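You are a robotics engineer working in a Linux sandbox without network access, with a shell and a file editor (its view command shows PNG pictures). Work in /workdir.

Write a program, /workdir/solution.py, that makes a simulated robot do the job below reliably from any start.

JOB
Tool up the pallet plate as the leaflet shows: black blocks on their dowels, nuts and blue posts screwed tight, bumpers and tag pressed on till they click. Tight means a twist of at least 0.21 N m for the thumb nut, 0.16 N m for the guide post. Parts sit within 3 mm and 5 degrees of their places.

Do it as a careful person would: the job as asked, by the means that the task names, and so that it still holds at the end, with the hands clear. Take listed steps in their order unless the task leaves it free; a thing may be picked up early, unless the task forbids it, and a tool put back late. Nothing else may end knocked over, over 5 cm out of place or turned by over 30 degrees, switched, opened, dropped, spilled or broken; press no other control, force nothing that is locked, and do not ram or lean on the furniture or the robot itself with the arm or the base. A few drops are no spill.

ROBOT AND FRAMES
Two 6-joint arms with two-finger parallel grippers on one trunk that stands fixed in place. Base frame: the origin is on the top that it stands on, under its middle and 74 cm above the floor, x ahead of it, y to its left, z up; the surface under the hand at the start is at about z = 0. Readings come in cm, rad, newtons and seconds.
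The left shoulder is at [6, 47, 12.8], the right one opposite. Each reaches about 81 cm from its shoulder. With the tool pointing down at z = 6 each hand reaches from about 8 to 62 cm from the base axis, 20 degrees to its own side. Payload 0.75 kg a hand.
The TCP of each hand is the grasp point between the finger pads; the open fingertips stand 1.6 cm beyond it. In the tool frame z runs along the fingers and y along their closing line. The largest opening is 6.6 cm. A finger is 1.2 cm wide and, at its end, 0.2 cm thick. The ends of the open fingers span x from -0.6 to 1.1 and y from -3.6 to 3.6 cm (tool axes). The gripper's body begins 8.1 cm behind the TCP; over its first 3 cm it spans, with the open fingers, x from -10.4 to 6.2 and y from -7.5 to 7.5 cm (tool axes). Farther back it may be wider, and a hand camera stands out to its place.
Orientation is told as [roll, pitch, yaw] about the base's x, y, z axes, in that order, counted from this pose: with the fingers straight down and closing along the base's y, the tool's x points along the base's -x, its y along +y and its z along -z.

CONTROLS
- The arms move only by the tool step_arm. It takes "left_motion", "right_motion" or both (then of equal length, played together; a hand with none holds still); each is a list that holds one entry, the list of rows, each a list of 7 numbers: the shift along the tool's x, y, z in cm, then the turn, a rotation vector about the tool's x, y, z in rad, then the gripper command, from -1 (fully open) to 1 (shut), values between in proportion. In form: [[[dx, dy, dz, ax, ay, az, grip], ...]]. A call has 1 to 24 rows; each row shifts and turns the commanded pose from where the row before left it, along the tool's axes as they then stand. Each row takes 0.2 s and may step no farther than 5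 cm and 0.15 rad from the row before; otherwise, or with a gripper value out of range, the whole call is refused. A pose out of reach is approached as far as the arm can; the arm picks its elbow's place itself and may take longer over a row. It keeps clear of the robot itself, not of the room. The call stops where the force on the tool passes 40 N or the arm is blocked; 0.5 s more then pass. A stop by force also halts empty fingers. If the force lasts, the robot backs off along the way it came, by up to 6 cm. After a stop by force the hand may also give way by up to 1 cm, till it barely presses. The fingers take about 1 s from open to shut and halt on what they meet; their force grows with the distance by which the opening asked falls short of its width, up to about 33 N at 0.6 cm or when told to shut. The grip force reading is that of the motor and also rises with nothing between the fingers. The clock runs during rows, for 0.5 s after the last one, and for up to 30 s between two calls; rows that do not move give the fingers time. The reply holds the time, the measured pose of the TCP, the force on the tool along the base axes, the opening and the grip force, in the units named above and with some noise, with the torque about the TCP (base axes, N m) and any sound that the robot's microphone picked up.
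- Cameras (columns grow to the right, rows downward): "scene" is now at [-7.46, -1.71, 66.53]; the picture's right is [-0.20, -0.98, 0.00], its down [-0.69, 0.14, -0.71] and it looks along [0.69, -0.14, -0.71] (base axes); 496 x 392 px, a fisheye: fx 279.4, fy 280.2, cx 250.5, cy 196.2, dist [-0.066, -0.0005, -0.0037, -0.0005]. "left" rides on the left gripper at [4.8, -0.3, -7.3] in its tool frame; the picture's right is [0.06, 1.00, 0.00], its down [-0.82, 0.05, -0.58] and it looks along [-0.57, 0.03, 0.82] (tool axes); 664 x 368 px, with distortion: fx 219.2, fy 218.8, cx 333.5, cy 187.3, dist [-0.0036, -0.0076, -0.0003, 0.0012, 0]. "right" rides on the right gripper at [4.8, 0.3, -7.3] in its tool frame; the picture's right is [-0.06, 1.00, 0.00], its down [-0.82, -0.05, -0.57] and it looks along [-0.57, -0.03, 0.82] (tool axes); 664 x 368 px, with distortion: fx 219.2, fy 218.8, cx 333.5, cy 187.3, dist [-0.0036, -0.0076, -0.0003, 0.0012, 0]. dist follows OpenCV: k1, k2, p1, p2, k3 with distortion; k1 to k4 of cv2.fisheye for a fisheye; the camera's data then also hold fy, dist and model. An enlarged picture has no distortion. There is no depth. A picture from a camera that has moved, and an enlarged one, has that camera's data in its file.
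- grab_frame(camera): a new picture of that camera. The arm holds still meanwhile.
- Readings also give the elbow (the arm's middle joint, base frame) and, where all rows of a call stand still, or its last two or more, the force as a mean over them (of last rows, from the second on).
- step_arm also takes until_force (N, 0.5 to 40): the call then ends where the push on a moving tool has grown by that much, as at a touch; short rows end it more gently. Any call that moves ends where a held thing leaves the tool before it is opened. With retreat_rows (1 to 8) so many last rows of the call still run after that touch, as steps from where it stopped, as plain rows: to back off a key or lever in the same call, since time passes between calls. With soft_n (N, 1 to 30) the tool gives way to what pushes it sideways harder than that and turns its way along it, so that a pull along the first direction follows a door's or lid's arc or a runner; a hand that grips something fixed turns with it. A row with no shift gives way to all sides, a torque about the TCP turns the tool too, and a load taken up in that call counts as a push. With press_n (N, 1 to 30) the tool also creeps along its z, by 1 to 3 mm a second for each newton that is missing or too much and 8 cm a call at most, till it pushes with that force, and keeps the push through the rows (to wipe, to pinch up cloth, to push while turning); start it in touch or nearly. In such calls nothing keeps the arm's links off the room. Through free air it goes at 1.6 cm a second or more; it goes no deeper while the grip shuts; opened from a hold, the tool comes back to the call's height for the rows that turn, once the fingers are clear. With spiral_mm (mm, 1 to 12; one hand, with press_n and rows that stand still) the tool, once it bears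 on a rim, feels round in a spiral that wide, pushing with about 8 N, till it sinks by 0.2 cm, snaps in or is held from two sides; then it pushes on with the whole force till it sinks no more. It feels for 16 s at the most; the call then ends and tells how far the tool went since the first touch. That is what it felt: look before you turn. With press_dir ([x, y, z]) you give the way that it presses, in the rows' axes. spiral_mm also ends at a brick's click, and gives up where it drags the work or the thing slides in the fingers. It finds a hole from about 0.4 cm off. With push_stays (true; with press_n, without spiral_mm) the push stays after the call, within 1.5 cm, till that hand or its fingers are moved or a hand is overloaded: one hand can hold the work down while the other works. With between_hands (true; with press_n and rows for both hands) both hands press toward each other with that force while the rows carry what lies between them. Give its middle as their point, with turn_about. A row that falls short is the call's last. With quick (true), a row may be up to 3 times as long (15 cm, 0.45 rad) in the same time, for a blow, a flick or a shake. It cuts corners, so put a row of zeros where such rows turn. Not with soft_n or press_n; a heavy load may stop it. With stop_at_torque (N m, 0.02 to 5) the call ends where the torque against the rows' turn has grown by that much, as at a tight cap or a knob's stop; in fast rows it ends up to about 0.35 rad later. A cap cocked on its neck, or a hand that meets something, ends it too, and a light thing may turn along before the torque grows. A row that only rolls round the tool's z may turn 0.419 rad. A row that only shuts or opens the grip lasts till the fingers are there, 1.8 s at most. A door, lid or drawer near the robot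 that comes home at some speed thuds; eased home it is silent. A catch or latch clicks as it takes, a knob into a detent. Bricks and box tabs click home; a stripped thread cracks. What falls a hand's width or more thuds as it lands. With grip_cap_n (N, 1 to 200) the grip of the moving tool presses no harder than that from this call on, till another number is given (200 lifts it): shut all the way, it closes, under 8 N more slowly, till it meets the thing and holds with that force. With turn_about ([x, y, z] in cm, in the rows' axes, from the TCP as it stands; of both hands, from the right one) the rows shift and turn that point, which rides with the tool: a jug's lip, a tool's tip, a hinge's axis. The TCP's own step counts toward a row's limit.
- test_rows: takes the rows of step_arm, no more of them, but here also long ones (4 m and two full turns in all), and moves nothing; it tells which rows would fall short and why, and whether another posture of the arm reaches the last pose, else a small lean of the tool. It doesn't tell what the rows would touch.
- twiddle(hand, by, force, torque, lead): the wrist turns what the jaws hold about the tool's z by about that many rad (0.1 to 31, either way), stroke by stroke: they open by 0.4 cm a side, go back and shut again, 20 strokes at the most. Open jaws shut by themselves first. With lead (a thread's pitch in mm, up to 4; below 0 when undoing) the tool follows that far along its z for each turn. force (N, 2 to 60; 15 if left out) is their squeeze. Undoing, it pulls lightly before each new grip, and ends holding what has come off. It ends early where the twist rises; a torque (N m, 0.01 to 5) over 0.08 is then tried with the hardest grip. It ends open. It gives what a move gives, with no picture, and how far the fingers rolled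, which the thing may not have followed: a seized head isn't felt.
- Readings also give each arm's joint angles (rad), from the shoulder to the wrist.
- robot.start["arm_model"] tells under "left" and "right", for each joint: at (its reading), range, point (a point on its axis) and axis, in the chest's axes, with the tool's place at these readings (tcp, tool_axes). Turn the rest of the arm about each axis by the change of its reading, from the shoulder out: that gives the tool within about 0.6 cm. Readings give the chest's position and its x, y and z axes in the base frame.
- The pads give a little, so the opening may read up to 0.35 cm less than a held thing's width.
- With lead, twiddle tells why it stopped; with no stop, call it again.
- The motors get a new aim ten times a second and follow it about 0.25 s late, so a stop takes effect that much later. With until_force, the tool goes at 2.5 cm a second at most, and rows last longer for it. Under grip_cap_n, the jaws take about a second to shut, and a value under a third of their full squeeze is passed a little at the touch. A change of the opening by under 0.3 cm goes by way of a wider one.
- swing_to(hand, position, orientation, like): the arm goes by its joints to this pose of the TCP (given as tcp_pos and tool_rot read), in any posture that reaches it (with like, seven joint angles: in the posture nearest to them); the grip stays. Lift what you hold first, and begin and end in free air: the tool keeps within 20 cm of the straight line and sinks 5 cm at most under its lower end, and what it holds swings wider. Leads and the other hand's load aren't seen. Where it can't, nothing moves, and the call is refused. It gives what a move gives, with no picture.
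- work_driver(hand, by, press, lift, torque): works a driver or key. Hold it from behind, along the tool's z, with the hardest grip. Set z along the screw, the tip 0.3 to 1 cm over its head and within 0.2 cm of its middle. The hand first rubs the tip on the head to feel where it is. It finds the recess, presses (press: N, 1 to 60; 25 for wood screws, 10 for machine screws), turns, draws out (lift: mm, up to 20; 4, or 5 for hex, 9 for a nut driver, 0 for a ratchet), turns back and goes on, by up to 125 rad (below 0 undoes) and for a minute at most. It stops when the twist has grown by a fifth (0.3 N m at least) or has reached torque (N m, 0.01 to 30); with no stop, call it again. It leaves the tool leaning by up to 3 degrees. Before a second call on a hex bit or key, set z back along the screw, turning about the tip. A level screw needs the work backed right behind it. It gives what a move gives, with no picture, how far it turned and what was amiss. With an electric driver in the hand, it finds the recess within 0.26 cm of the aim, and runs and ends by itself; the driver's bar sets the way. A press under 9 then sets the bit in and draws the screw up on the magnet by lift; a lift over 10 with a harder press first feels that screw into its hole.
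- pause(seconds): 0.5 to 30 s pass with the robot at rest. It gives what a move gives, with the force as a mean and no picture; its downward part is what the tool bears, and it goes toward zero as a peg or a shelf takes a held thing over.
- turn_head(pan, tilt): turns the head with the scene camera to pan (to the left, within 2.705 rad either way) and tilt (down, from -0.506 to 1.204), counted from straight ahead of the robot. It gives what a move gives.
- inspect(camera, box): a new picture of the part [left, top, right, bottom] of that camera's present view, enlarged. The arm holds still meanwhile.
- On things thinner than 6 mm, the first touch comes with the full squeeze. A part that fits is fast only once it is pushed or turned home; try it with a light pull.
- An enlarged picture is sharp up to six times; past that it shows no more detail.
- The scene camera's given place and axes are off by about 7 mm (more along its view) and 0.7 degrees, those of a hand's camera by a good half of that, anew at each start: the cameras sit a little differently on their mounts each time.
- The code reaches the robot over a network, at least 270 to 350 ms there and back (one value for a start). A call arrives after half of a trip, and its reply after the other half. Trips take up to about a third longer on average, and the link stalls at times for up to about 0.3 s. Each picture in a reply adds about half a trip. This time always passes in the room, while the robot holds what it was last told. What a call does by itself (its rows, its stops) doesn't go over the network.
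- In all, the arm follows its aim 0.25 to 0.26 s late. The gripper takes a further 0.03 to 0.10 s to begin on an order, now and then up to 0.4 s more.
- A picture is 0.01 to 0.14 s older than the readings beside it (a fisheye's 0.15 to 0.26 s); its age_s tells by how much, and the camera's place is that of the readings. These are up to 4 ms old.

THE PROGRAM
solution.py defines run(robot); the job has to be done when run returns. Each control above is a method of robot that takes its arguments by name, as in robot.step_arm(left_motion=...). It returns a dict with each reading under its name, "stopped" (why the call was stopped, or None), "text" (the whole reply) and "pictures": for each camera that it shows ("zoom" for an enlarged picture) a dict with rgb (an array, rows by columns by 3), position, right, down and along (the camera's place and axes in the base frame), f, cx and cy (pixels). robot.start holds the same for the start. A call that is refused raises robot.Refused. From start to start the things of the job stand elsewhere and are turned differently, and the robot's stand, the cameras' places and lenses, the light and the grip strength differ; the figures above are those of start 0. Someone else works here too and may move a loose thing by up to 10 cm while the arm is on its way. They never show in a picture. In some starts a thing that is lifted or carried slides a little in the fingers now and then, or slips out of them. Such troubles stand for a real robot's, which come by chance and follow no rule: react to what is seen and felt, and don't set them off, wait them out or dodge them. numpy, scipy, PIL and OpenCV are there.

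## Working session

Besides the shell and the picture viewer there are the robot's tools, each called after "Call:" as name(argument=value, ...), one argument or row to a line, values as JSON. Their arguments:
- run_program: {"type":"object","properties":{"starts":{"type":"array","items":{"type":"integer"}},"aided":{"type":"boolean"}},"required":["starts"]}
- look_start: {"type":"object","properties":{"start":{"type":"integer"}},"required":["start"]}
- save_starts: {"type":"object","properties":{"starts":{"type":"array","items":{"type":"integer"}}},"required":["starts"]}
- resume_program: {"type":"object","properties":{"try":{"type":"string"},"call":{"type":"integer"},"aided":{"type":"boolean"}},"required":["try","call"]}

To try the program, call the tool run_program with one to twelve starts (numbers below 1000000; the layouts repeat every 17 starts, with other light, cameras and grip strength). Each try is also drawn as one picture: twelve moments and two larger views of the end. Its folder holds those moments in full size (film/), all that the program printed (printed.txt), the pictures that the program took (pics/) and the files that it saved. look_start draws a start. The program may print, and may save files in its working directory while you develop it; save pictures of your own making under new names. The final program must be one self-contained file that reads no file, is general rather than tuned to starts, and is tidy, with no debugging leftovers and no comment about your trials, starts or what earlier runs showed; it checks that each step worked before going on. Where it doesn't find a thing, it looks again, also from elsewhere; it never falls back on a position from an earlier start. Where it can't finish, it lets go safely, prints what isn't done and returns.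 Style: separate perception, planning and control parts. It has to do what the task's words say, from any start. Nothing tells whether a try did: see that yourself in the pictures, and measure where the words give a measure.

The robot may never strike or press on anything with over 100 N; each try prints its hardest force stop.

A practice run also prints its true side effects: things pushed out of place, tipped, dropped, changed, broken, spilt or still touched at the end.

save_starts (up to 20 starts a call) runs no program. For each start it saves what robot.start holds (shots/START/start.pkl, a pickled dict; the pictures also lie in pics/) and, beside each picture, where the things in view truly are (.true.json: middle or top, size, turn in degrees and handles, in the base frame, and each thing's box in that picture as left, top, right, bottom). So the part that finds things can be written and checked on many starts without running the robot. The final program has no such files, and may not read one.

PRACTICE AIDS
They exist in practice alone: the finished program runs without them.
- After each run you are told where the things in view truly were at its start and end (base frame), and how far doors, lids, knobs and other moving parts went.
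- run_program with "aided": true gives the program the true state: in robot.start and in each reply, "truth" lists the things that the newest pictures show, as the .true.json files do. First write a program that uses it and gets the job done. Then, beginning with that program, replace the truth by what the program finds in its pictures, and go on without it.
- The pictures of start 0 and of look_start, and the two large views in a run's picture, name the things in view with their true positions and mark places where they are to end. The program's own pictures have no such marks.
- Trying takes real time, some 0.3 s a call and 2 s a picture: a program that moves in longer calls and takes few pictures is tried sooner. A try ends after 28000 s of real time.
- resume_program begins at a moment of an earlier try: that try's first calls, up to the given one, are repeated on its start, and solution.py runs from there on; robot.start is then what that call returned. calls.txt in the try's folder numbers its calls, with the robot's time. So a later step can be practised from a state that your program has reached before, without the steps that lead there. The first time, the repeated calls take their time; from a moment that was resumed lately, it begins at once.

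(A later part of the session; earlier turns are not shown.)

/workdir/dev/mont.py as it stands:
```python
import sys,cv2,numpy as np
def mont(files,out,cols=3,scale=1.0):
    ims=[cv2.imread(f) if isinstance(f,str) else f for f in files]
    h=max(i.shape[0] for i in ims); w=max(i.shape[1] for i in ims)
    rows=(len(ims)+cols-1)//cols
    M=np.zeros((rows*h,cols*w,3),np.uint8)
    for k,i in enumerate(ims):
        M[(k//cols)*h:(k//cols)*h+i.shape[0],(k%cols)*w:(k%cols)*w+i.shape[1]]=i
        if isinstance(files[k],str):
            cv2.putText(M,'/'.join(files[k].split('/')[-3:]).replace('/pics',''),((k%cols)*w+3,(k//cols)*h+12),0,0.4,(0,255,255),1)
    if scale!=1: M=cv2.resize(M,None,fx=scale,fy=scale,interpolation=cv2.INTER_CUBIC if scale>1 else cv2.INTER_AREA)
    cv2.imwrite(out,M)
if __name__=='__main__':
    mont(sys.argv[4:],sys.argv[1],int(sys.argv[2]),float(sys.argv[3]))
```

View /workdir/view/a.png

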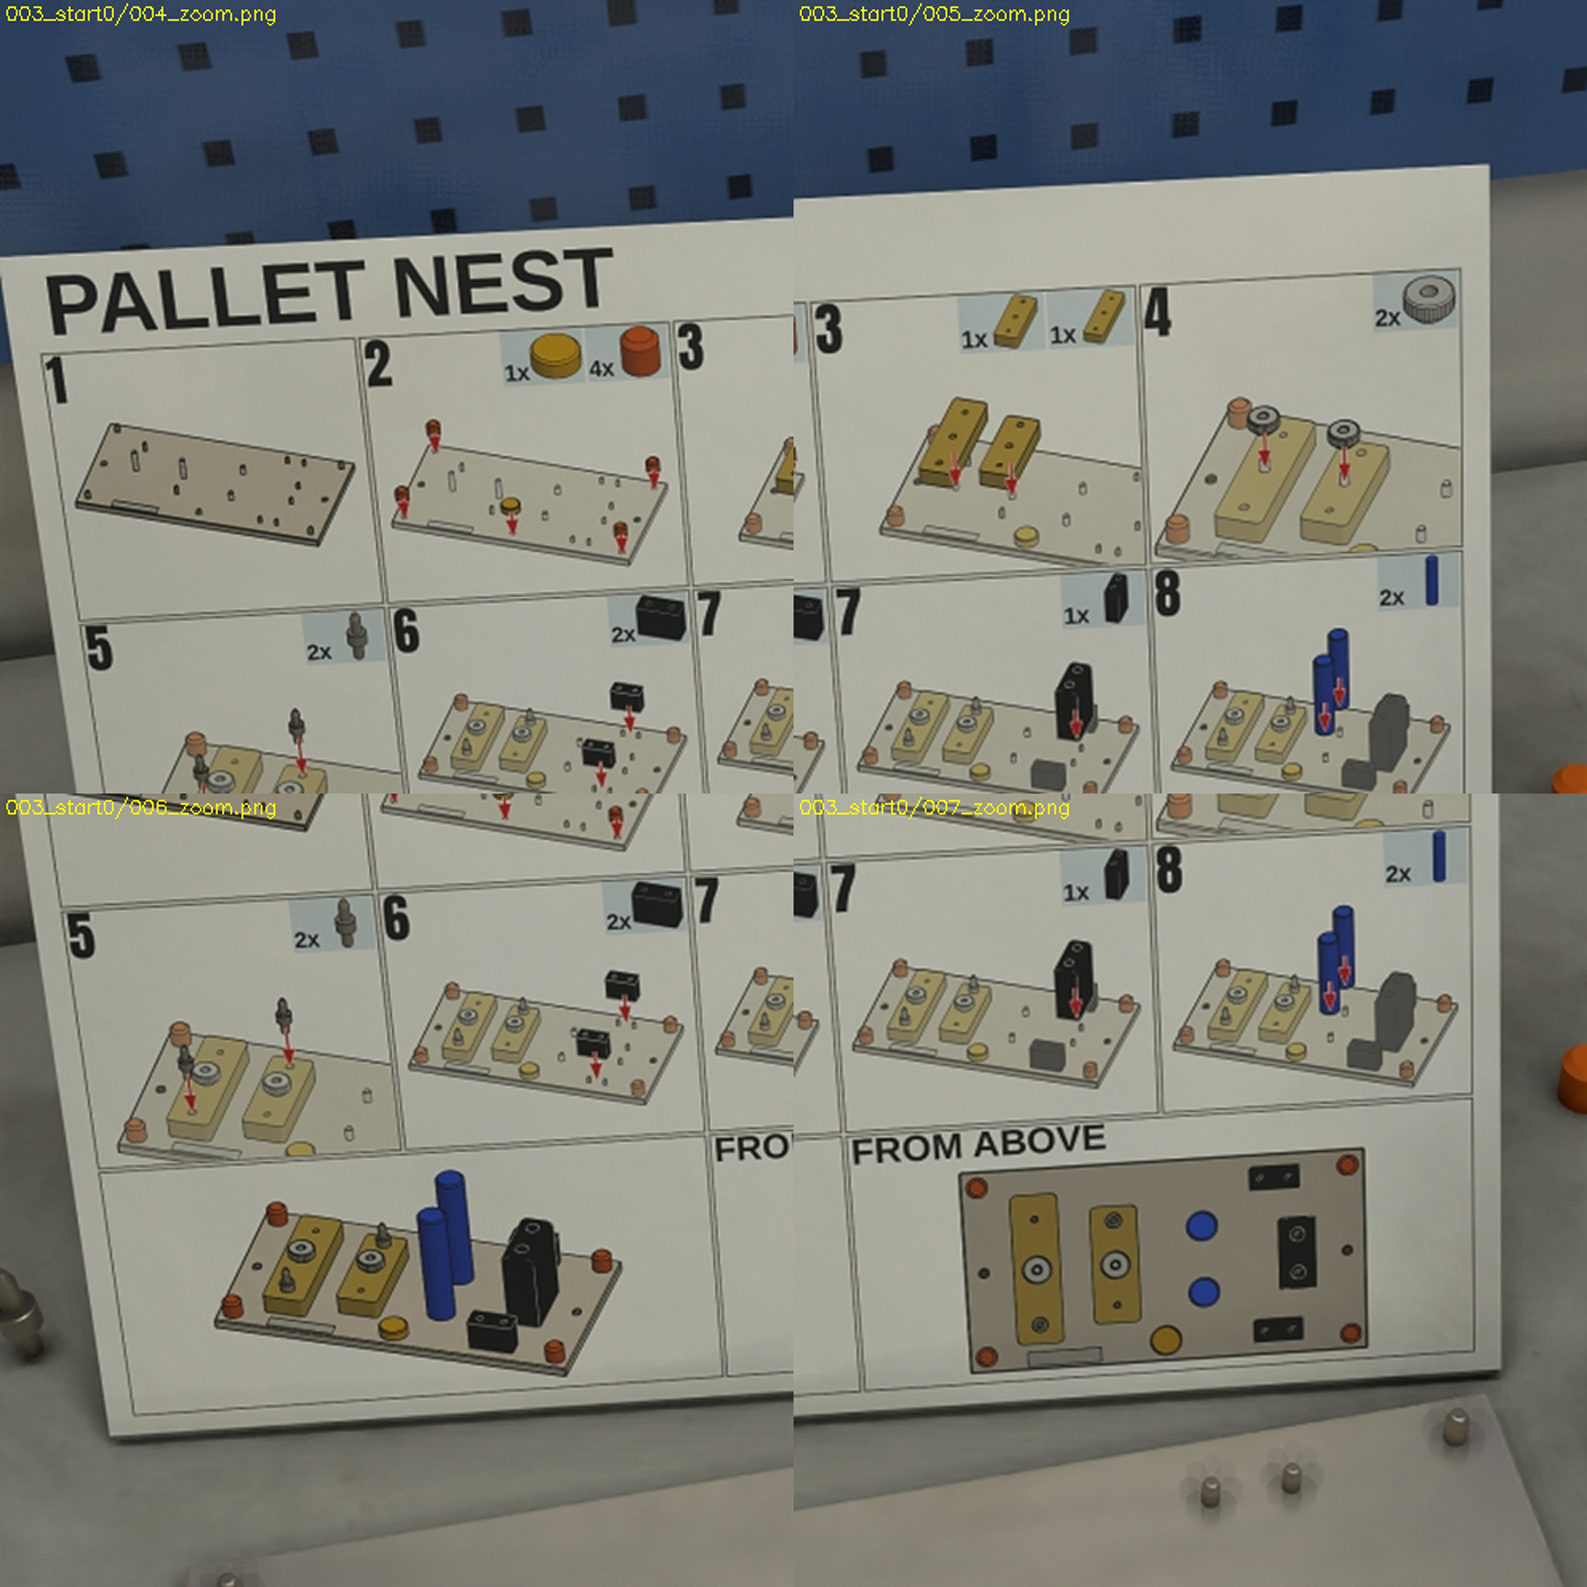

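View /workdir/view/b.png

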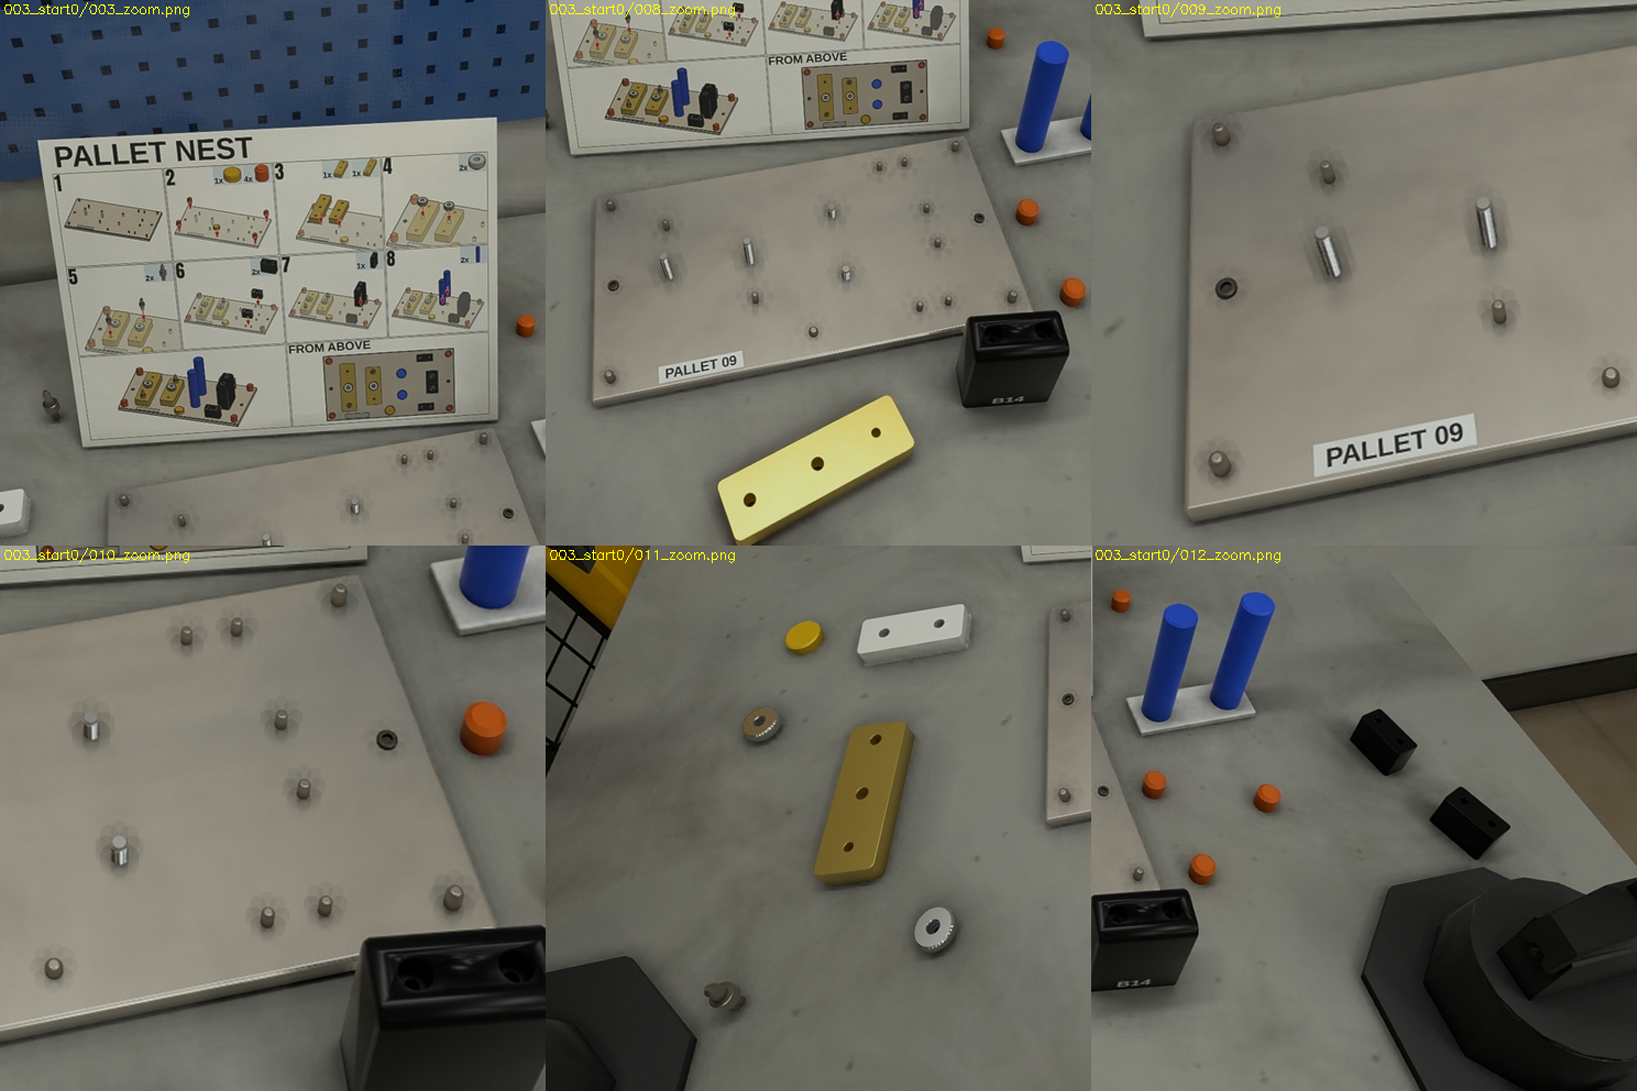

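```bash
cd /workdir; cat > solution.py <<'E'
import numpy as np, pickle, time, os
from scipy.spatial.transform import Rotation as Rot
R0=np.diag([-1.,1,-1])
def run(robot):
    log=[]
    T0=time.time()
    def rec(tag,r):
        log.append((tag,r))
        print(tag, 'wall %.1f'%(time.time()-T0), r.get('t'), r.get('left_tcp_pos'), r.get('left_tool_rot'), r.get('left_contact_force'), r.get('left_joint angles'), r['stopped'], {k:v['rgb'].shape for k,v in r.get('pictures',{}).items()})
        return r
    print(os.getcwd(), os.listdir('.'))
    for i in range(3):
        rec('zero',robot.step_arm(left_motion=[[[0,0,0,0,0,0,-1]]*2]))
    for i in range(8):
        rec('y+.1',robot.step_arm(left_motion=[[[0,0.1,0,0,0,0,-1]]]))
    for i in range(8):
        rec('y-.1',robot.step_arm(left_motion=[[[0,-0.1,0,0,0,0,-1]]]))
    for i in range(8):
        rec('z+.1',robot.step_arm(left_motion=[[[0,0,0.1,0,0,0,-1]]]))
    for i in range(12):
        rec('z-.1',robot.step_arm(left_motion=[[[0,0,-0.1,0,0,0,-1]]]))
    r=rec('swing',robot.swing_to(hand='left',position=[28,12,12],orientation=[0,0,0]))
    print(r['text'])
    rec('pause',robot.pause(seconds=2))
    r=rec('grab',robot.grab_frame(camera='left'))
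    print(r.keys())
    r=rec('insp',robot.inspect(camera='left',box=[0,0,664,368]))
    print(r['text'],r.keys())
    r=rec('insp',robot.inspect(camera='left',box=[200,0,464,184]))
    print(r['text'])
    r=rec('insp',robot.inspect(camera='left',box=[200,0,464,264]))
    print(r['text'])
    r=rec('shut',robot.step_arm(left_motion=[[[0,0,0,0,0,0,1]]]))
    print(r['text'])
    r=rec('grab',robot.grab_frame(camera='left'))
    r=rec('insp',robot.inspect(camera='left',box=[270,80,400,210]))
    r=robot.test_rows(left_motion=[[[0,-50,0,0,0,0,1]]])
    print(r)
    r=rec('head',robot.turn_head(pan=0.5,tilt=1.0))
    print(r['text'])
    r=rec('insp',robot.inspect(camera='scene',box=[100,50,400,350]))
    pickle.dump(log,open('log.pkl','wb'))
E
```

```text
(no output)
```

Call:
run_program(
  starts=[0],
  aided=true,
)

```text
start 0: the program ran to its end; ended at 54 s after 51 calls; force stops 0; side effects: none; picture: runs/004_start0/film.png
truly, at the start (base frame, cm): long nest bar middle [11.1, -3.2, 1.1], turned -165.0 degrees; locating pin middle [11.9, 34.6, 2.2], turned 131.0 degrees; low stop block middle [19.8, -51.9, 1.8], turned 21.0 degrees; short nest bar middle [24.2, 27.8, 1.1], turned -94.0 degrees; locating pin middle [50.7, 19.7, 2.2], turned -44.0 degrees; low stop block middle [29.0, -49.3, 1.8], turned -167.0 degrees; tall rest block middle [14.8, -19.4, 4.8], turned 83.0 degrees; thumb nut middle [13.6, 21.6, 0.8], turned 3.0 degrees; thumb nut middle [32.7, 37.8, 0.8], turned 32.0 degrees; guide post middle [37.5, -30.4, 7.7], turned -90.0 degrees; guide post middle [37.5, -37.6, 7.7], turned -90.0 degrees; corner bumper middle [26.0, -36.5, 1.0], turned 146.0 degrees; corner bumper middle [20.8, -28.0, 1.0], turned -56.0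 degrees; corner bumper middle [29.4, -27.1, 1.0], turned -55.0 degrees; data tag middle [41.1, 36.3, 0.6], turned 96.0 degrees; leaflet middle [52.8, -5.3, 13.3], turned -97.0 degrees
truly, at the end (base frame, cm): long nest bar middle [11.1, -3.2, 1.1], turned -165.0 degrees; locating pin middle [11.9, 34.6, 2.2], turned 131.0 degrees; low stop block middle [19.8, -51.9, 1.8], turned 21.0 degrees; short nest bar middle [24.2, 27.8, 1.1], turned -94.0 degrees; low stop block middle [29.0, -49.3, 1.8], turned -167.0 degrees; tall rest block middle [14.8, -19.4, 4.8], turned 83.0 degrees; thumb nut middle [13.6, 21.6, 0.8], turned 3.0 degrees; thumb nut middle [32.7, 37.8, 0.8], turned 32.0 degrees; guide post middle [37.5, -30.4, 7.7], turned -90.0 degrees; guide post middle [37.5, -37.6, 7.7], turned -90.0 degrees; corner bumper middle [26.0, -36.5, 1.0], turned 146.0 degrees; corner bumper middle [20.8, -28.0, 1.0], turned -56.0 degrees; corner bumper middle [29.4, -27.1, 1.0], turned -55.0 degrees; corner bumper middle [52.7, -32.0, 1.0], turned 134.0 degrees; data tag middle [41.1, 36.3, 0.6], turned 96.0 degrees; leaflet middle [52.8, -5.3, 13.3], turned -97.0 degrees
bar', 'centre': [24.2, 27.8, 1.1], 'size': [4.4, 11.6, 2.2], 'yaw': -94.0, 'tilt': 0, 'foot_top_z': [0.0, 2.2]}, {'name': 'low stop block', 'centre': [29.0, -49.3, 1.8], 'size': [4.8, 2.4, 3.6], 'yaw': -167.0, 'tilt': 0, 'foot_top_z': [0.0, 3.6]}, {'name': 'tall rest block', 'centre': [14.8, -19.4, 4.8], 'size': [7.2, 3.6, 9.6], 'yaw': 83.0, 'tilt': 0, 'foot_top_z': [0.0, 9.6]}, {'name': 'thumb nut', 'centre': [13.6, 21.6, 0.8], 'size': [2.8, 2.8, 1.5], 'yaw': 3.0, 'tilt': 0, 'foot_top_z': [0.0, 1.5]}, {'name': 'thumb nut', 'centre': [32.7, 37.8, 0.8], 'size': [2.8, 2.8, 1.5], 'yaw': 32.0, 'tilt':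 0, 'foot_top_z': [0.0, 1.5]}, {'name': 'guide post', 'centre': [37.5, -30.4, 7.7], 'size': [3.0, 3.0, 13.7], 'yaw': -90.0, 'tilt': 0, 'foot_top_z': [0.8, 14.5]}, {'name': 'guide post', 'centre': [37.5, -37.6, 7.7], 'size': [3.0, 3.0, 13.7], 'yaw': -90.0, 'tilt': 0, 'foot_top_z': [0.8, 14.5]}, {'name': 'corner bumper', 'centre': [26.0, -36.5, 1.0], 'size': [2.0, 2.0, 2.0], 'yaw': 146.0, 'tilt': 0, 'foot_top_z': [0.0, 2.0]}, {'name': 'corner bumper', 'centre': [20.8, -28.0, 1.0], 'size': [2.0, 2.0, 2.0], 'yaw': -56.0, 'tilt': 0, 'foot_top_z': [0.0, 2.0]}, {'name': 'corner bumper', 'centre': [29.4, -27.1, 1.0], 'size': [2.0, 2.0, 2.0], 'yaw': -55.0, 'tilt': 0, 'foot_top_z': [0.0, 2.0]}, {'name': 'data tag', 'centre': [41.1, 36.3, 0.6], 'size': [3.0, 3.0, 1.2], 'yaw': 96.0, 'tilt': 0, 'foot_top_z': [0.0, 1.2]}, {'name': 'leaflet', 'centre': [52.8, -5.3, 13.3], 'size': [42.0, 19.3, 26.5], 'yaw': -97.0, 'tilt': 0, 'foot_top_z': [0.0, 26.5]}], 'pictures': {}}
head wall 54.8 53.2 [28.07, 12.28, 10.78] [0.023, 0.014, -0.003] [5.2, -6.9, -1.0] [1.004, 0.253, 0.0, 1.644, 0.002, 1.272, 0.998] None {}
t: 53.2
left_tcp_pos: [28.07, 12.28, 10.78]
left_tool_rot: [0.023, 0.014, -0.003]
left_contact_force: [5.2, -6.9, -1.0]
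left_ft_torque: [-0.01, 0.09, -0.1]
left_width: 0.02
left_grasp_force: 25.3
left_joint angles: [1.004, 0.253, 0.0, 1.644, 0.002, 1.272, 0.998]
left_elbow: [13.24, 35.6, 40.31]
right_tcp_pos: [39.44, -46.93, 21.96]
right_tool_rot: [-0.005, 0.024, 0.0]
right_contact_force: [-0.6, 0.1, -0.3]
right_ft_torque: [0.01, 0.01, 0.01]
right_width: 6.58
right_grasp_force: 0.1
right_joint angles: [0.005, -0.066, 0.0, 1.677, -0.005, 1.555, 0.005]
right_elbow: [9.93, -47.0, 43.11]
chest position: [0.01, 0.02, 12.78]
chest axes: [[1.0, 0.0, 0.0], [0.0, 1.0, 0.0], [0.0, 0.0, 1.0]]
head pan, tilt: [0.497, 1.0]
insp wall 57.7 None None None None None None {'zoom': (496, 496, 3)}
```

```bash
cd /workdir; ls runs/* | tail -20; cat runs/004*/printed.txt | cut -c1-400
```

```text
runs/002_start1:
pics

runs/003_start0:
calls.txt
film
film.png
pics
printed.txt
solution.py

runs/004_start0:
calls.txt
film
film.png
log.pkl
pics
printed.txt
solution.py
/workdir/runs/004_start0 ['.link', 'solution.py', 'printed.txt', 'pics']
zero wall 1.3 1.1 [34.43, 7.73, 22.46] [0.019, 0.014, -0.007] [-3.5, 4.6, -2.9] [0.944, 0.501, 0.0, 0.862, 0.0, 1.803, 0.937] None {}
zero wall 2.1 2.4 [34.43, 7.72, 22.46] [0.019, 0.014, -0.007] [-2.7, 4.6, -3.1] [0.944, 0.501, 0.0, 0.862, 0.0, 1.803, 0.937] None {}
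zero wall 3.1 3.6 [34.43, 7.72, 22.47] [0.019, 0.014, -0.007] [-3.0, 4.5, -2.5] [0.944, 0.501, 0.0, 0.862, 0.0, 1.803, 0.937] None {}
y+.1 wall 4.2 4.8 [34.43, 7.72, 22.47] [0.019, 0.014, -0.007] [0.7, -2.6, 0.6] [0.944, 0.501, 0.0, 0.862, 0.0, 1.803, 0.937] None {}
y+.1 wall 5.1 5.9 [34.45, 7.71, 22.31] [0.021, 0.014, -0.007] [7.2, -10.7, 4.5] [0.944, 0.501, 0.0, 0.869, 0.0, 1.798, 0.937] None {}
y+.1 wall 6.7 6.9 [34.42, 7.77, 22.18] [0.023, 0.016, -0.007] [8.5, -11.7, 5.5] [0.944, 0.499, 0.0, 0.874, 0.0, 1.796, 0.937] None {}
y+.1 wall 7.3 8.0 [34.39, 7.82, 22.01] [0.026, 0.019, -0.007] [9.8, -14.2, 6.2] [0.944, 0.499, 0.0, 0.88, 0.0, 1.796, 0.935] None {}
y+.1 wall 8.4 9.0 [34.37, 7.89, 21.83] [0.03, 0.021, -0.007] [9.7, -16.3, 5.1] [0.942, 0.497, 0.0, 0.89, 0.0, 1.791, 0.935] None {}
y+.1 wall 9.2 10.0 [34.35, 7.95, 21.89] [0.03, 0.021, -0.007] [10.1, -15.3, 5.8] [0.942, 0.494, 0.0, 0.894, 0.0, 1.789, 0.935] None {}
y+.1 wall 10.0 11.1 [34.36, 8.03, 21.84] [0.028, 0.021, -0.007] [8.2, -13.2, 5.4] [0.942, 0.49, 0.0, 0.902, 0.0, 1.785, 0.934] None {}
y+.1 wall 10.6 12.1 [34.33, 8.14, 21.9] [0.028, 0.021, -0.007] [9.7, -16.7, 5.3] [0.941, 0.485, 0.0, 0.909, 0.0, 1.784, 0.934] None {}
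y-.1 wall 12.4 13.1 [34.33, 8.16, 21.89] [0.028, 0.021, -0.007] [6.7, -10.8, 3.6] [0.941, 0.483, 0.0, 0.911, 0.0, 1.782, 0.934] None {}
y-.1 wall 13.3 14.1 [34.34, 8.17, 21.9] [0.028, 0.021, -0.007] [1.2, -3.2, -1.8] [0.941, 0.483, 0.0, 0.911, 0.0, 1.782, 0.932] None {}
y-.1 wall 14.2 15.2 [34.32, 8.21, 21.92] [0.03, 0.021, -0.007] [-3.1, 5.0, -5.1] [0.941, 0.483, 0.0, 0.909, 0.0, 1.785, 0.932] None {}
y-.1 wall 15.1 16.2 [34.36, 8.14, 22.3] [0.024, 0.017, -0.007] [-6.8, 9.6, -6.3] [0.941, 0.483, 0.0, 0.895, 0.0, 1.792, 0.932] None {}
y-.1 wall 15.8 17.3 [34.37, 8.14, 22.45] [0.023, 0.016, -0.007] [-8.5, 10.9, -6.9] [0.941, 0.485, 0.0, 0.89, 0.0, 1.796, 0.932] None {}
y-.1 wall 17.2 18.3 [34.41, 8.11, 22.57] [0.019, 0.014, -0.007] [-9.4, 11.6, -7.0] [0.941, 0.485, 0.0, 0.885, 0.0, 1.796, 0.932] None {}
y-.1 wall 17.9 19.4 [34.47, 8.03, 22.7] [0.017, 0.012, -0.007] [-7.3, 10.3, -5.3] [0.941, 0.489, 0.0, 0.874, 0.0, 1.801, 0.932] None {}
y-.1 wall 18.7 20.5 [34.48, 7.97, 22.66] [0.017, 0.012, -0.007] [-8.8, 14.7, -7.5] [0.941, 0.49, 0.0, 0.873, 0.0, 1.799, 0.932] None {}
z+.1 wall 19.6 21.5 [34.48, 7.95, 22.62] [0.018, 0.014, -0.007] [-8.4, 12.8, -6.0] [0.941, 0.492, 0.0, 0.873, 0.0, 1.799, 0.932] None {}
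z+.1 wall 20.4 22.6 [34.54, 7.9, 22.59] [0.014, 0.011, -0.007] [-0.9, 2.6, 1.5] [0.941, 0.492, 0.0, 0.873, 0.0, 1.794, 0.934] None {}
z+.1 wall 22.2 23.8 [34.59, 7.83, 22.45] [0.014, 0.011, -0.007] [2.2, -2.5, 2.5] [0.941, 0.492, 0.0, 0.878, 0.0, 1.789, 0.934] None {}
z+.1 wall 23.2 24.9 [34.59, 7.82, 22.44] [0.014, 0.011, -0.007] [2.1, -3.6, 4.0] [0.941, 0.492, 0.0, 0.878, 0.0, 1.789, 0.934] None {}
z+.1 wall 23.9 25.9 [34.58, 7.8, 22.3] [0.012, 0.011, -0.007] [3.9, -5.2, 4.6] [0.941, 0.492, 0.0, 0.881, 0.0, 1.784, 0.934] None {}
z+.1 wall 24.6 27.0 [34.62, 7.78, 22.18] [0.012, 0.009, -0.007] [3.3, -3.6, 4.4] [0.941, 0.492, 0.0, 0.887, 0.0, 1.78, 0.934] None {}
z+.1 wall 25.5 28.0 [34.62, 7.77, 22.1] [0.012, 0.009, -0.007] [3.0, -4.2, 5.6] [0.941, 0.492, 0.0, 0.89, 0.0, 1.775, 0.934] None {}
z+.1 wall 26.9 29.0 [34.58, 7.74, 21.84] [0.014, 0.011, -0.007] [5.2, -6.5, 5.4] [0.941, 0.492, 0.0, 0.899, 0.0, 1.77, 0.934] None {}
z-.1 wall 27.6 30.0 [34.57, 7.74, 21.82] [0.016, 0.011, -0.007] [-0.7, 2.2, -0.7] [0.941, 0.492, 0.0, 0.899, 0.0, 1.77, 0.934] None {}
z-.1 wall 28.2 31.1 [34.52, 7.87, 21.83] [0.021, 0.015, -0.007] [-7.0, 9.6, -5.3] [0.941, 0.492, 0.0, 0.897, 0.0, 1.777, 0.934] None {}
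z-.1 wall 29.1 32.1 [34.47, 7.89, 21.95] [0.021, 0.015, -0.007] [-8.0, 10.6, -6.7] [0.941, 0.492, 0.0, 0.894, 0.0, 1.782, 0.934] None {}
z-.1 wall 29.9 33.1 [34.46, 7.89, 21.96] [0.021, 0.015, -0.007] [-5.6, 9.9, -5.3] [0.941, 0.494, 0.0, 0.892, 0.0, 1.784, 0.934] None {}
z-.1 wall 30.6 34.2 [34.48, 7.89, 22.11] [0.021, 0.015, -0.007] [-8.4, 12.2, -6.4] [0.941, 0.494, 0.0, 0.888, 0.0, 1.787, 0.934] None {}
z-.1 wall 32.1 35.3 [34.48, 7.91, 22.25] [0.021, 0.015, -0.007] [-8.1, 11.5, -6.2] [0.941, 0.494, 0.0, 0.883, 0.0, 1.792, 0.934] None {}
z-.1 wall 32.8 36.3 [34.49, 7.86, 22.43] [0.017, 0.014, -0.007] [-9.3, 13.3, -6.3] [0.941, 0.494, 0.0, 0.874, 0.0, 1.796, 0.934] None {}
z-.1 wall 33.7 37.3 [34.47, 7.9, 22.48] [0.021, 0.016, -0.007] [-8.2, 11.9, -6.5] [0.941, 0.494, 0.0, 0.873, 0.0, 1.799, 0.934] None {}
z-.1 wall 34.5 38.3 [34.47, 7.9, 22.59] [0.019, 0.014, -0.007] [-9.0, 12.8, -6.7] [0.941, 0.494, 0.0, 0.869, 0.0, 1.803, 0.934] None {}
z-.1 wall 35.5 39.3 [34.46, 7.91, 22.74] [0.019, 0.014, -0.007] [-9.6, 13.9, -7.7] [0.941, 0.496, 0.0, 0.864, 0.0, 1.808, 0.934] None {}
z-.1 wall 36.5 40.5 [34.43, 7.92, 22.82] [0.019, 0.014, -0.007] [-8.9, 13.9, -8.7] [0.942, 0.496, 0.0, 0.86, 0.0, 1.81, 0.934] None {}
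z-.1 wall 38.0 41.5 [34.44, 7.91, 22.96] [0.019, 0.014, -0.007] [-9.4, 14.3, -7.3] [0.942, 0.497, 0.0, 0.852, 0.0, 1.817, 0.934] None {}
swing wall 39.5 43.5 [28.18, 12.21, 10.85] [0.026, 0.018, -0.004] [7.9, -9.3, 0.2] [1.002, 0.258, 0.0, 1.634, 0.002, 1.281, 0.998] None {}
t: 43.5
left_tcp_pos: [28.18, 12.21, 10.85]
left_tool_rot: [0.026, 0.018, -0.004]
left_contact_force: [7.9, -9.3, 0.2]
left_ft_torque: [0.07, 0.02, -0.14]
left_width: 6.6
left_grasp_force: 0.0
left_joint angles: [1.002, 0.258, 0.0, 1.634, 0.002, 1.281, 0.998]
left_elbow: [13.17, 35.63, 40.33]
right_tcp_pos: [39.44, -46.93, 21.96]
right_tool_rot: [-0.005, 0.024, 0.0]
right_contact_force: [0.7, 0.2, -0.2]
right_ft_torque: [-0.02, 0.0, 0.04]
right_width: 6.58
right_grasp_force: 0.1
right_joint angles: [0.005, -0.066, 0.0, 1.677, -0.005, 1.555, 0.005]
right_elbow: [9.93, -47.0, 43.11]
chest position: [0.01, 0.02, 12.78]
chest axes: [[1.0, 0.0, 0.0], [0.0, 1.0, 0.0], [0.0, 0.0, 1.0]]
head pan, tilt: [-0.197, 0.785]
pause wall 41.3 46.4 [28.13, 12.25, 10.84] [0.026, 0.018, -0.004] [6.2, -8.6, -0.2] [1.004, 0.257, 0.0, 1.637, 0.002, 1.279, 0.998] None {}
grab wall 43.5 None None None None None None {'left': (368, 664, 3)}
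dict_keys(['stopped', 'text', 'taken', 'truth', 'pictures'])
insp wall 45.2 None None None None None None {'zoom': (370, 664, 3)}
0.84 times; it has an f, cx and cy of its own dict_keys(['stopped', 'text', '0.84 times; it has an f, cx and cy of its own', 'truth', 'pictures'])
insp wall 46.9 None None None None None None {'zoom': (370, 664, 3)}
1.98 times; it has an f, cx and cy of its own
insp wall 48.4 None None None None None None {'zoom': (370, 664, 3)}
1.38 times; it has an f, cx and cy of its own
shut wall 50.0 50.2 [28.1, 12.27, 10.77] [0.023, 0.016, -0.003] [6.1, -8.7, -1.2] [1.004, 0.255, 0.0, 1.642, 0.002, 1.272, 0.998] None {}
t: 50.2
left_tcp_pos: [28.1, 12.27, 10.77]
left_tool_rot: [0.023, 0.016, -0.003]
left_contact_force: [6.1, -8.7, -1.2]
left_mean force: [6.04, -7.59, -0.54]
left_ft_torque: [0.03, 0.12, -0.12]
left_width: 0.02
left_grasp_force: 26.0
left_joint angles: [1.004, 0.255, 0.0, 1.642, 0.002, 1.272, 0.998]
left_elbow: [13.07, 35.85, 40.47]
right_tcp_pos: [39.44, -46.93, 21.96]
right_tool_rot: [-0.005, 0.024, 0.0]
right_contact_force: [-0.5, -0.4, -0.6]
right_mean force: [-0.23, -0.19, -0.1]
right_ft_torque: [0.01, -0.03, 0.01]
right_width: 6.58
right_grasp_force: 0.2
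right_joint angles: [0.005, -0.066, 0.0, 1.677, -0.005, 1.555, 0.005]
right_elbow: [9.93, -47.0, 43.11]
left joints allow a turn about the tool's z of: [4.014, -1.92]
chest position: [0.01, 0.02, 12.78]
chest axes: [[1.0, 0.0, 0.0], [0.0, 1.0, 0.0], [0.0, 0.0, 1.0]]
head pan, tilt: [-0.197, 0.785]
grab wall 51.6 None None None None None None {'left': (368, 664, 3)}
insp wall 53.0 None None None None None None {'zoom': (370, 664, 3)}
{'stopped': None, 'text': 'left hand would fall short: row 1 (row 1: the arm is stretched; short by 32.0 cm and 0.0 rad; no clear posture reaches the last pose from here)', 'left hand would fall short': 'row 1 (row 1: the arm is stretched; short by 32.0 cm and 0.0 rad; no clear posture reaches the last pose from here)', 'truth': [{'name': 'long nest bar', 'centre': [11.1, -3.2, 1.1], 'size': [4.4,
head wall 54.8 53.2 [28.07, 12.28, 10.78] [0.023, 0.014, -0.003] [5.2, -6.9, -1.0] [1.004, 0.253, 0.0, 1.644, 0.002, 1.272, 0.998] None {}
t: 53.2
left_tcp_pos: [28.07, 12.28, 10.78]
left_tool_rot: [0.023, 0.014, -0.003]
left_contact_force: [5.2, -6.9, -1.0]
left_ft_torque: [-0.01, 0.09, -0.1]
left_width: 0.02
left_grasp_force: 25.3
left_joint angles: [1.004, 0.253, 0.0, 1.644, 0.002, 1.272, 0.998]
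left_elbow: [13.24, 35.6, 40.31]
right_tcp_pos: [39.44, -46.93, 21.96]
right_tool_rot: [-0.005, 0.024, 0.0]
right_contact_force: [-0.6, 0.1, -0.3]
right_ft_torque: [0.01, 0.01, 0.01]
right_width: 6.58
right_grasp_force: 0.1
right_joint angles: [0.005, -0.066, 0.0, 1.677, -0.005, 1.555, 0.005]
right_elbow: [9.93, -47.0, 43.11]
chest position: [0.01, 0.02, 12.78]
chest axes: [[1.0, 0.0, 0.0], [0.0, 1.0, 0.0], [0.0, 0.0, 1.0]]
head pan, tilt: [0.497, 1.0]
insp wall 57.7 None None None None None None {'zoom': (496, 496, 3)}
```

```bash
cd /workdir; P=runs/004_start0/pics; ls $P/*.png; python3 dev/mont.py view/a.png 2 1.2 $P/04[2-9]*.png; cat $P/04[2-9]*.json
```

```text
runs/004_start0/pics/000_left.png
runs/004_start0/pics/000_right.png
runs/004_start0/pics/000_scene.png
runs/004_start0/pics/050_left.png
runs/004_start0/pics/051_zoom.png
runs/004_start0/pics/052_zoom.png
runs/004_start0/pics/053_zoom.png
runs/004_start0/pics/055_left.png
runs/004_start0/pics/056_zoom.png
runs/004_start0/pics/060_zoom.png[ WARN:0@0.031] global loadsave.cpp:275 findDecoder imread_('runs/004_start0/pics/04[2-9]*.png'): can't open/read file: check file path/integrity
Traceback (most recent call last):
  File "/workdir/dev/mont.py", line 14, in <module>
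    mont(sys.argv[4:],sys.argv[1],int(sys.argv[2]),float(sys.argv[3]))
    ~~~~^^^^^^^^^^^^^^^^^^^^^^^^^^^^^^^^^^^^^^^^^^^^^^^^^^^^^^^^^^^^^^
  File "/workdir/dev/mont.py", line 4, in mont
    h=max(i.shape[0] for i in ims); w=max(i.shape[1] for i in ims)
  File "/workdir/dev/mont.py", line 4, in <genexpr>
    h=max(i.shape[0] for i in ims); w=max(i.shape[1] for i in ims)
          ^^^^^^^
AttributeError: 'NoneType' object has no attribute 'shape'
cat: 'runs/004_start0/pics/04[2-9]*.json': No such file or directory
```

View /workdir/view/a.png

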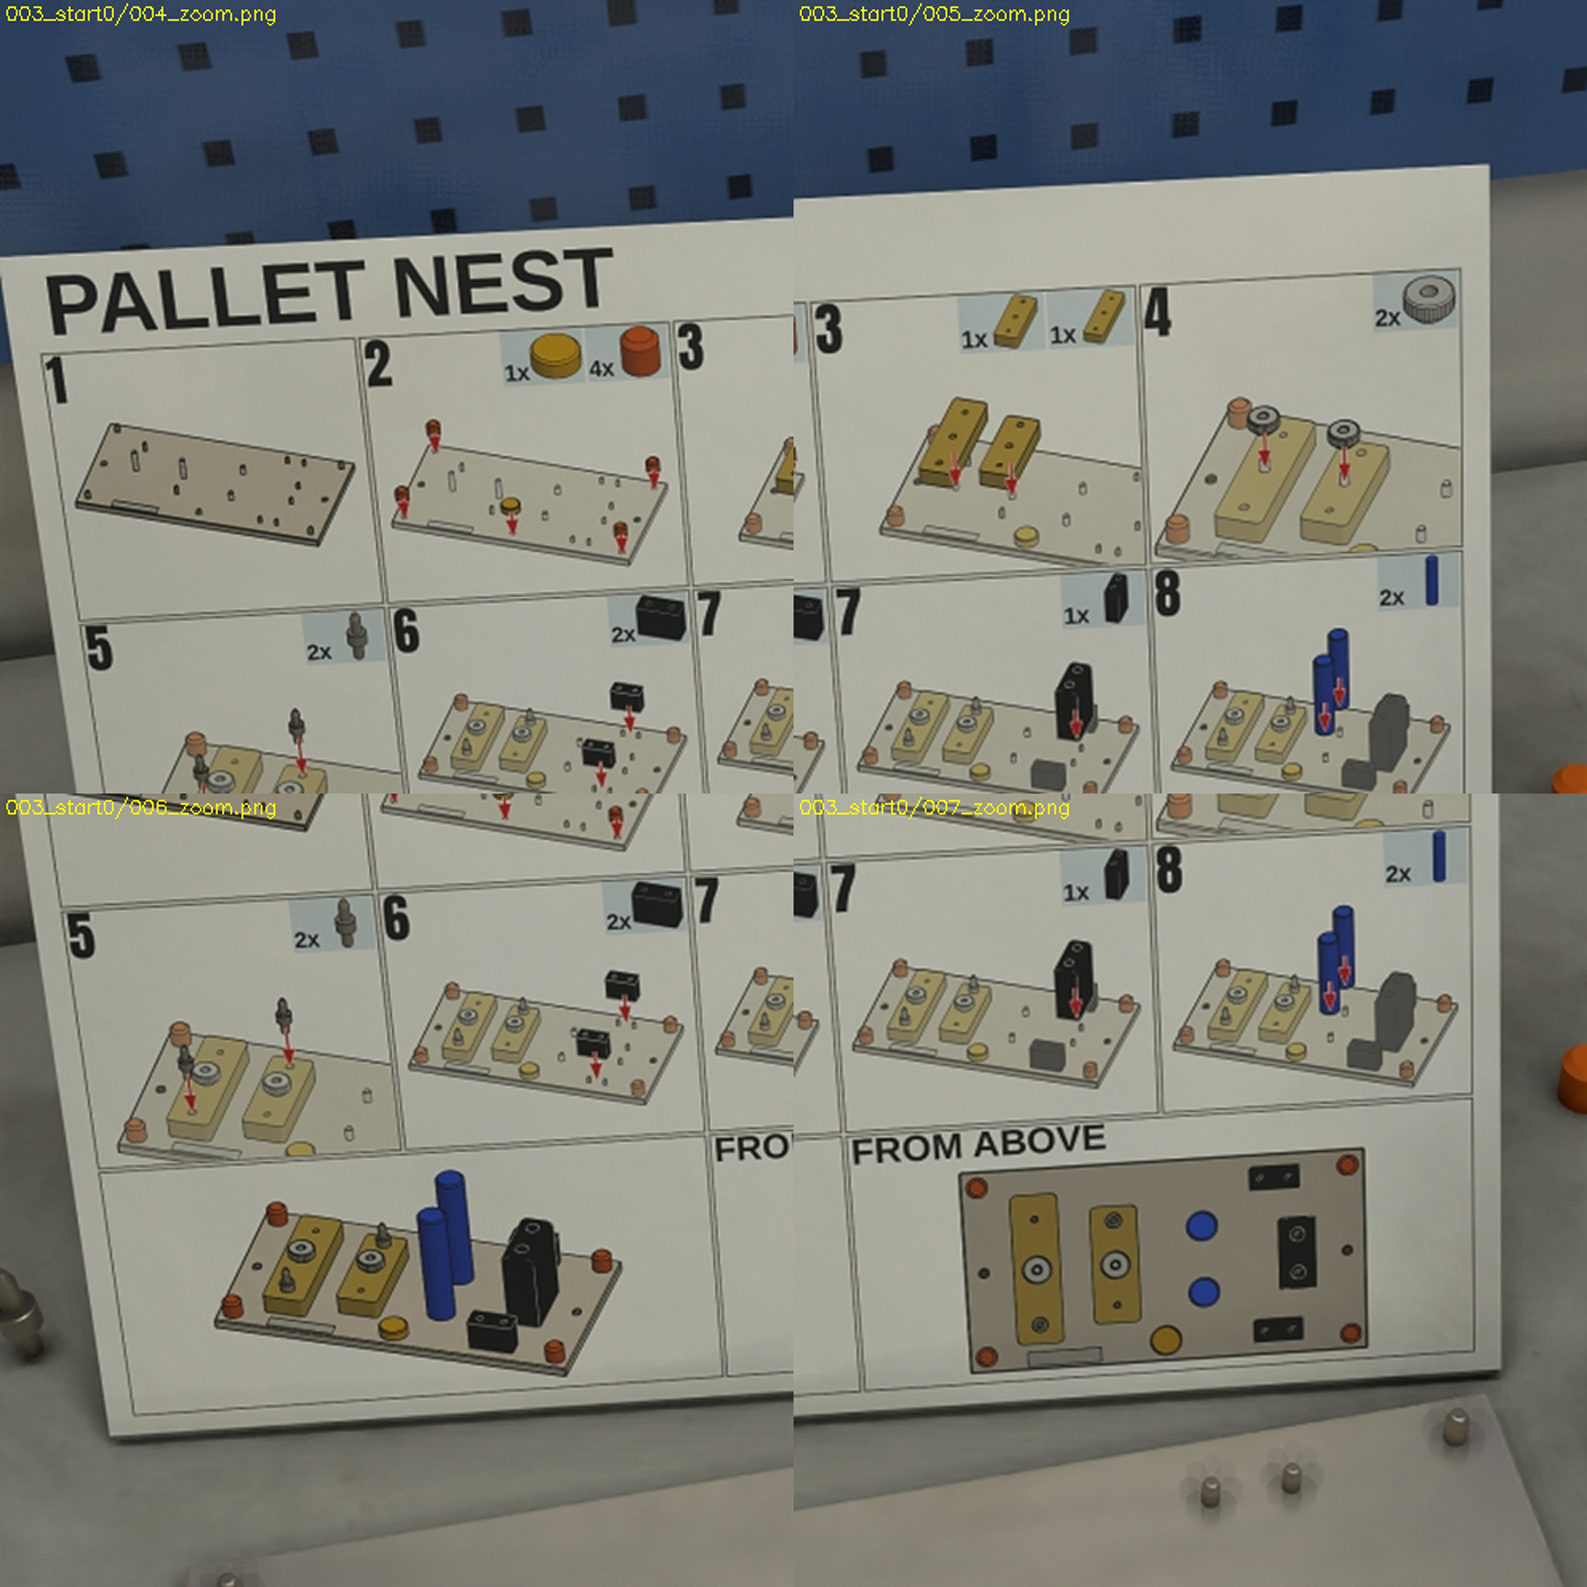

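```bash
cd /workdir; P=runs/004_start0/pics; python3 dev/mont.py view/a.png 2 1.2 $P/05[0-9]*.png; cat $P/05[0,1,6]*.json; tail -12 runs/004_start0/calls.txt
```

```text
{"position": [23.59, 11.79, 18.19], "right": [-0.0555, 0.9981, 0.0268], "down": [0.8266, 0.0309, 0.5619], "along": [0.56, 0.0533, -0.8268], "f": 219.2, "cx": 333.5, "cy": 187.3, "fy": 218.8, "dist": [-0.0036, -0.0076, -0.0003, 0.0012, 0], "model": "radial", "age_s": 0.033}{"position": [23.58, 11.79, 18.19], "right": [-0.0554, 0.9981, 0.0268], "down": [0.8266, 0.0308, 0.5619], "along": [0.56, 0.0533, -0.8268], "f": 184.3, "cx": 342.9, "cy": 189.5, "age_s": 0.044}{"position": [23.55, 11.84, 18.14], "right": [-0.0555, 0.9982, 0.0238], "down": [0.8255, 0.0325, 0.5634], "along": [0.5616, 0.0509, -0.8258], "f": 621.9, "cx": 328.0, "cy": 305.6, "age_s": 0.04}40 43.5 s swing_to
41 46.4 s pause
42 46.7 s grab_frame
43 47.2 s inspect
44 47.7 s inspect
45 48.1 s inspect
46 50.2 s step_arm
47 50.5 s grab_frame
48 51.0 s inspect
49 51.5 s test_rows
50 53.2 s turn_head
51 53.6 s inspect
```

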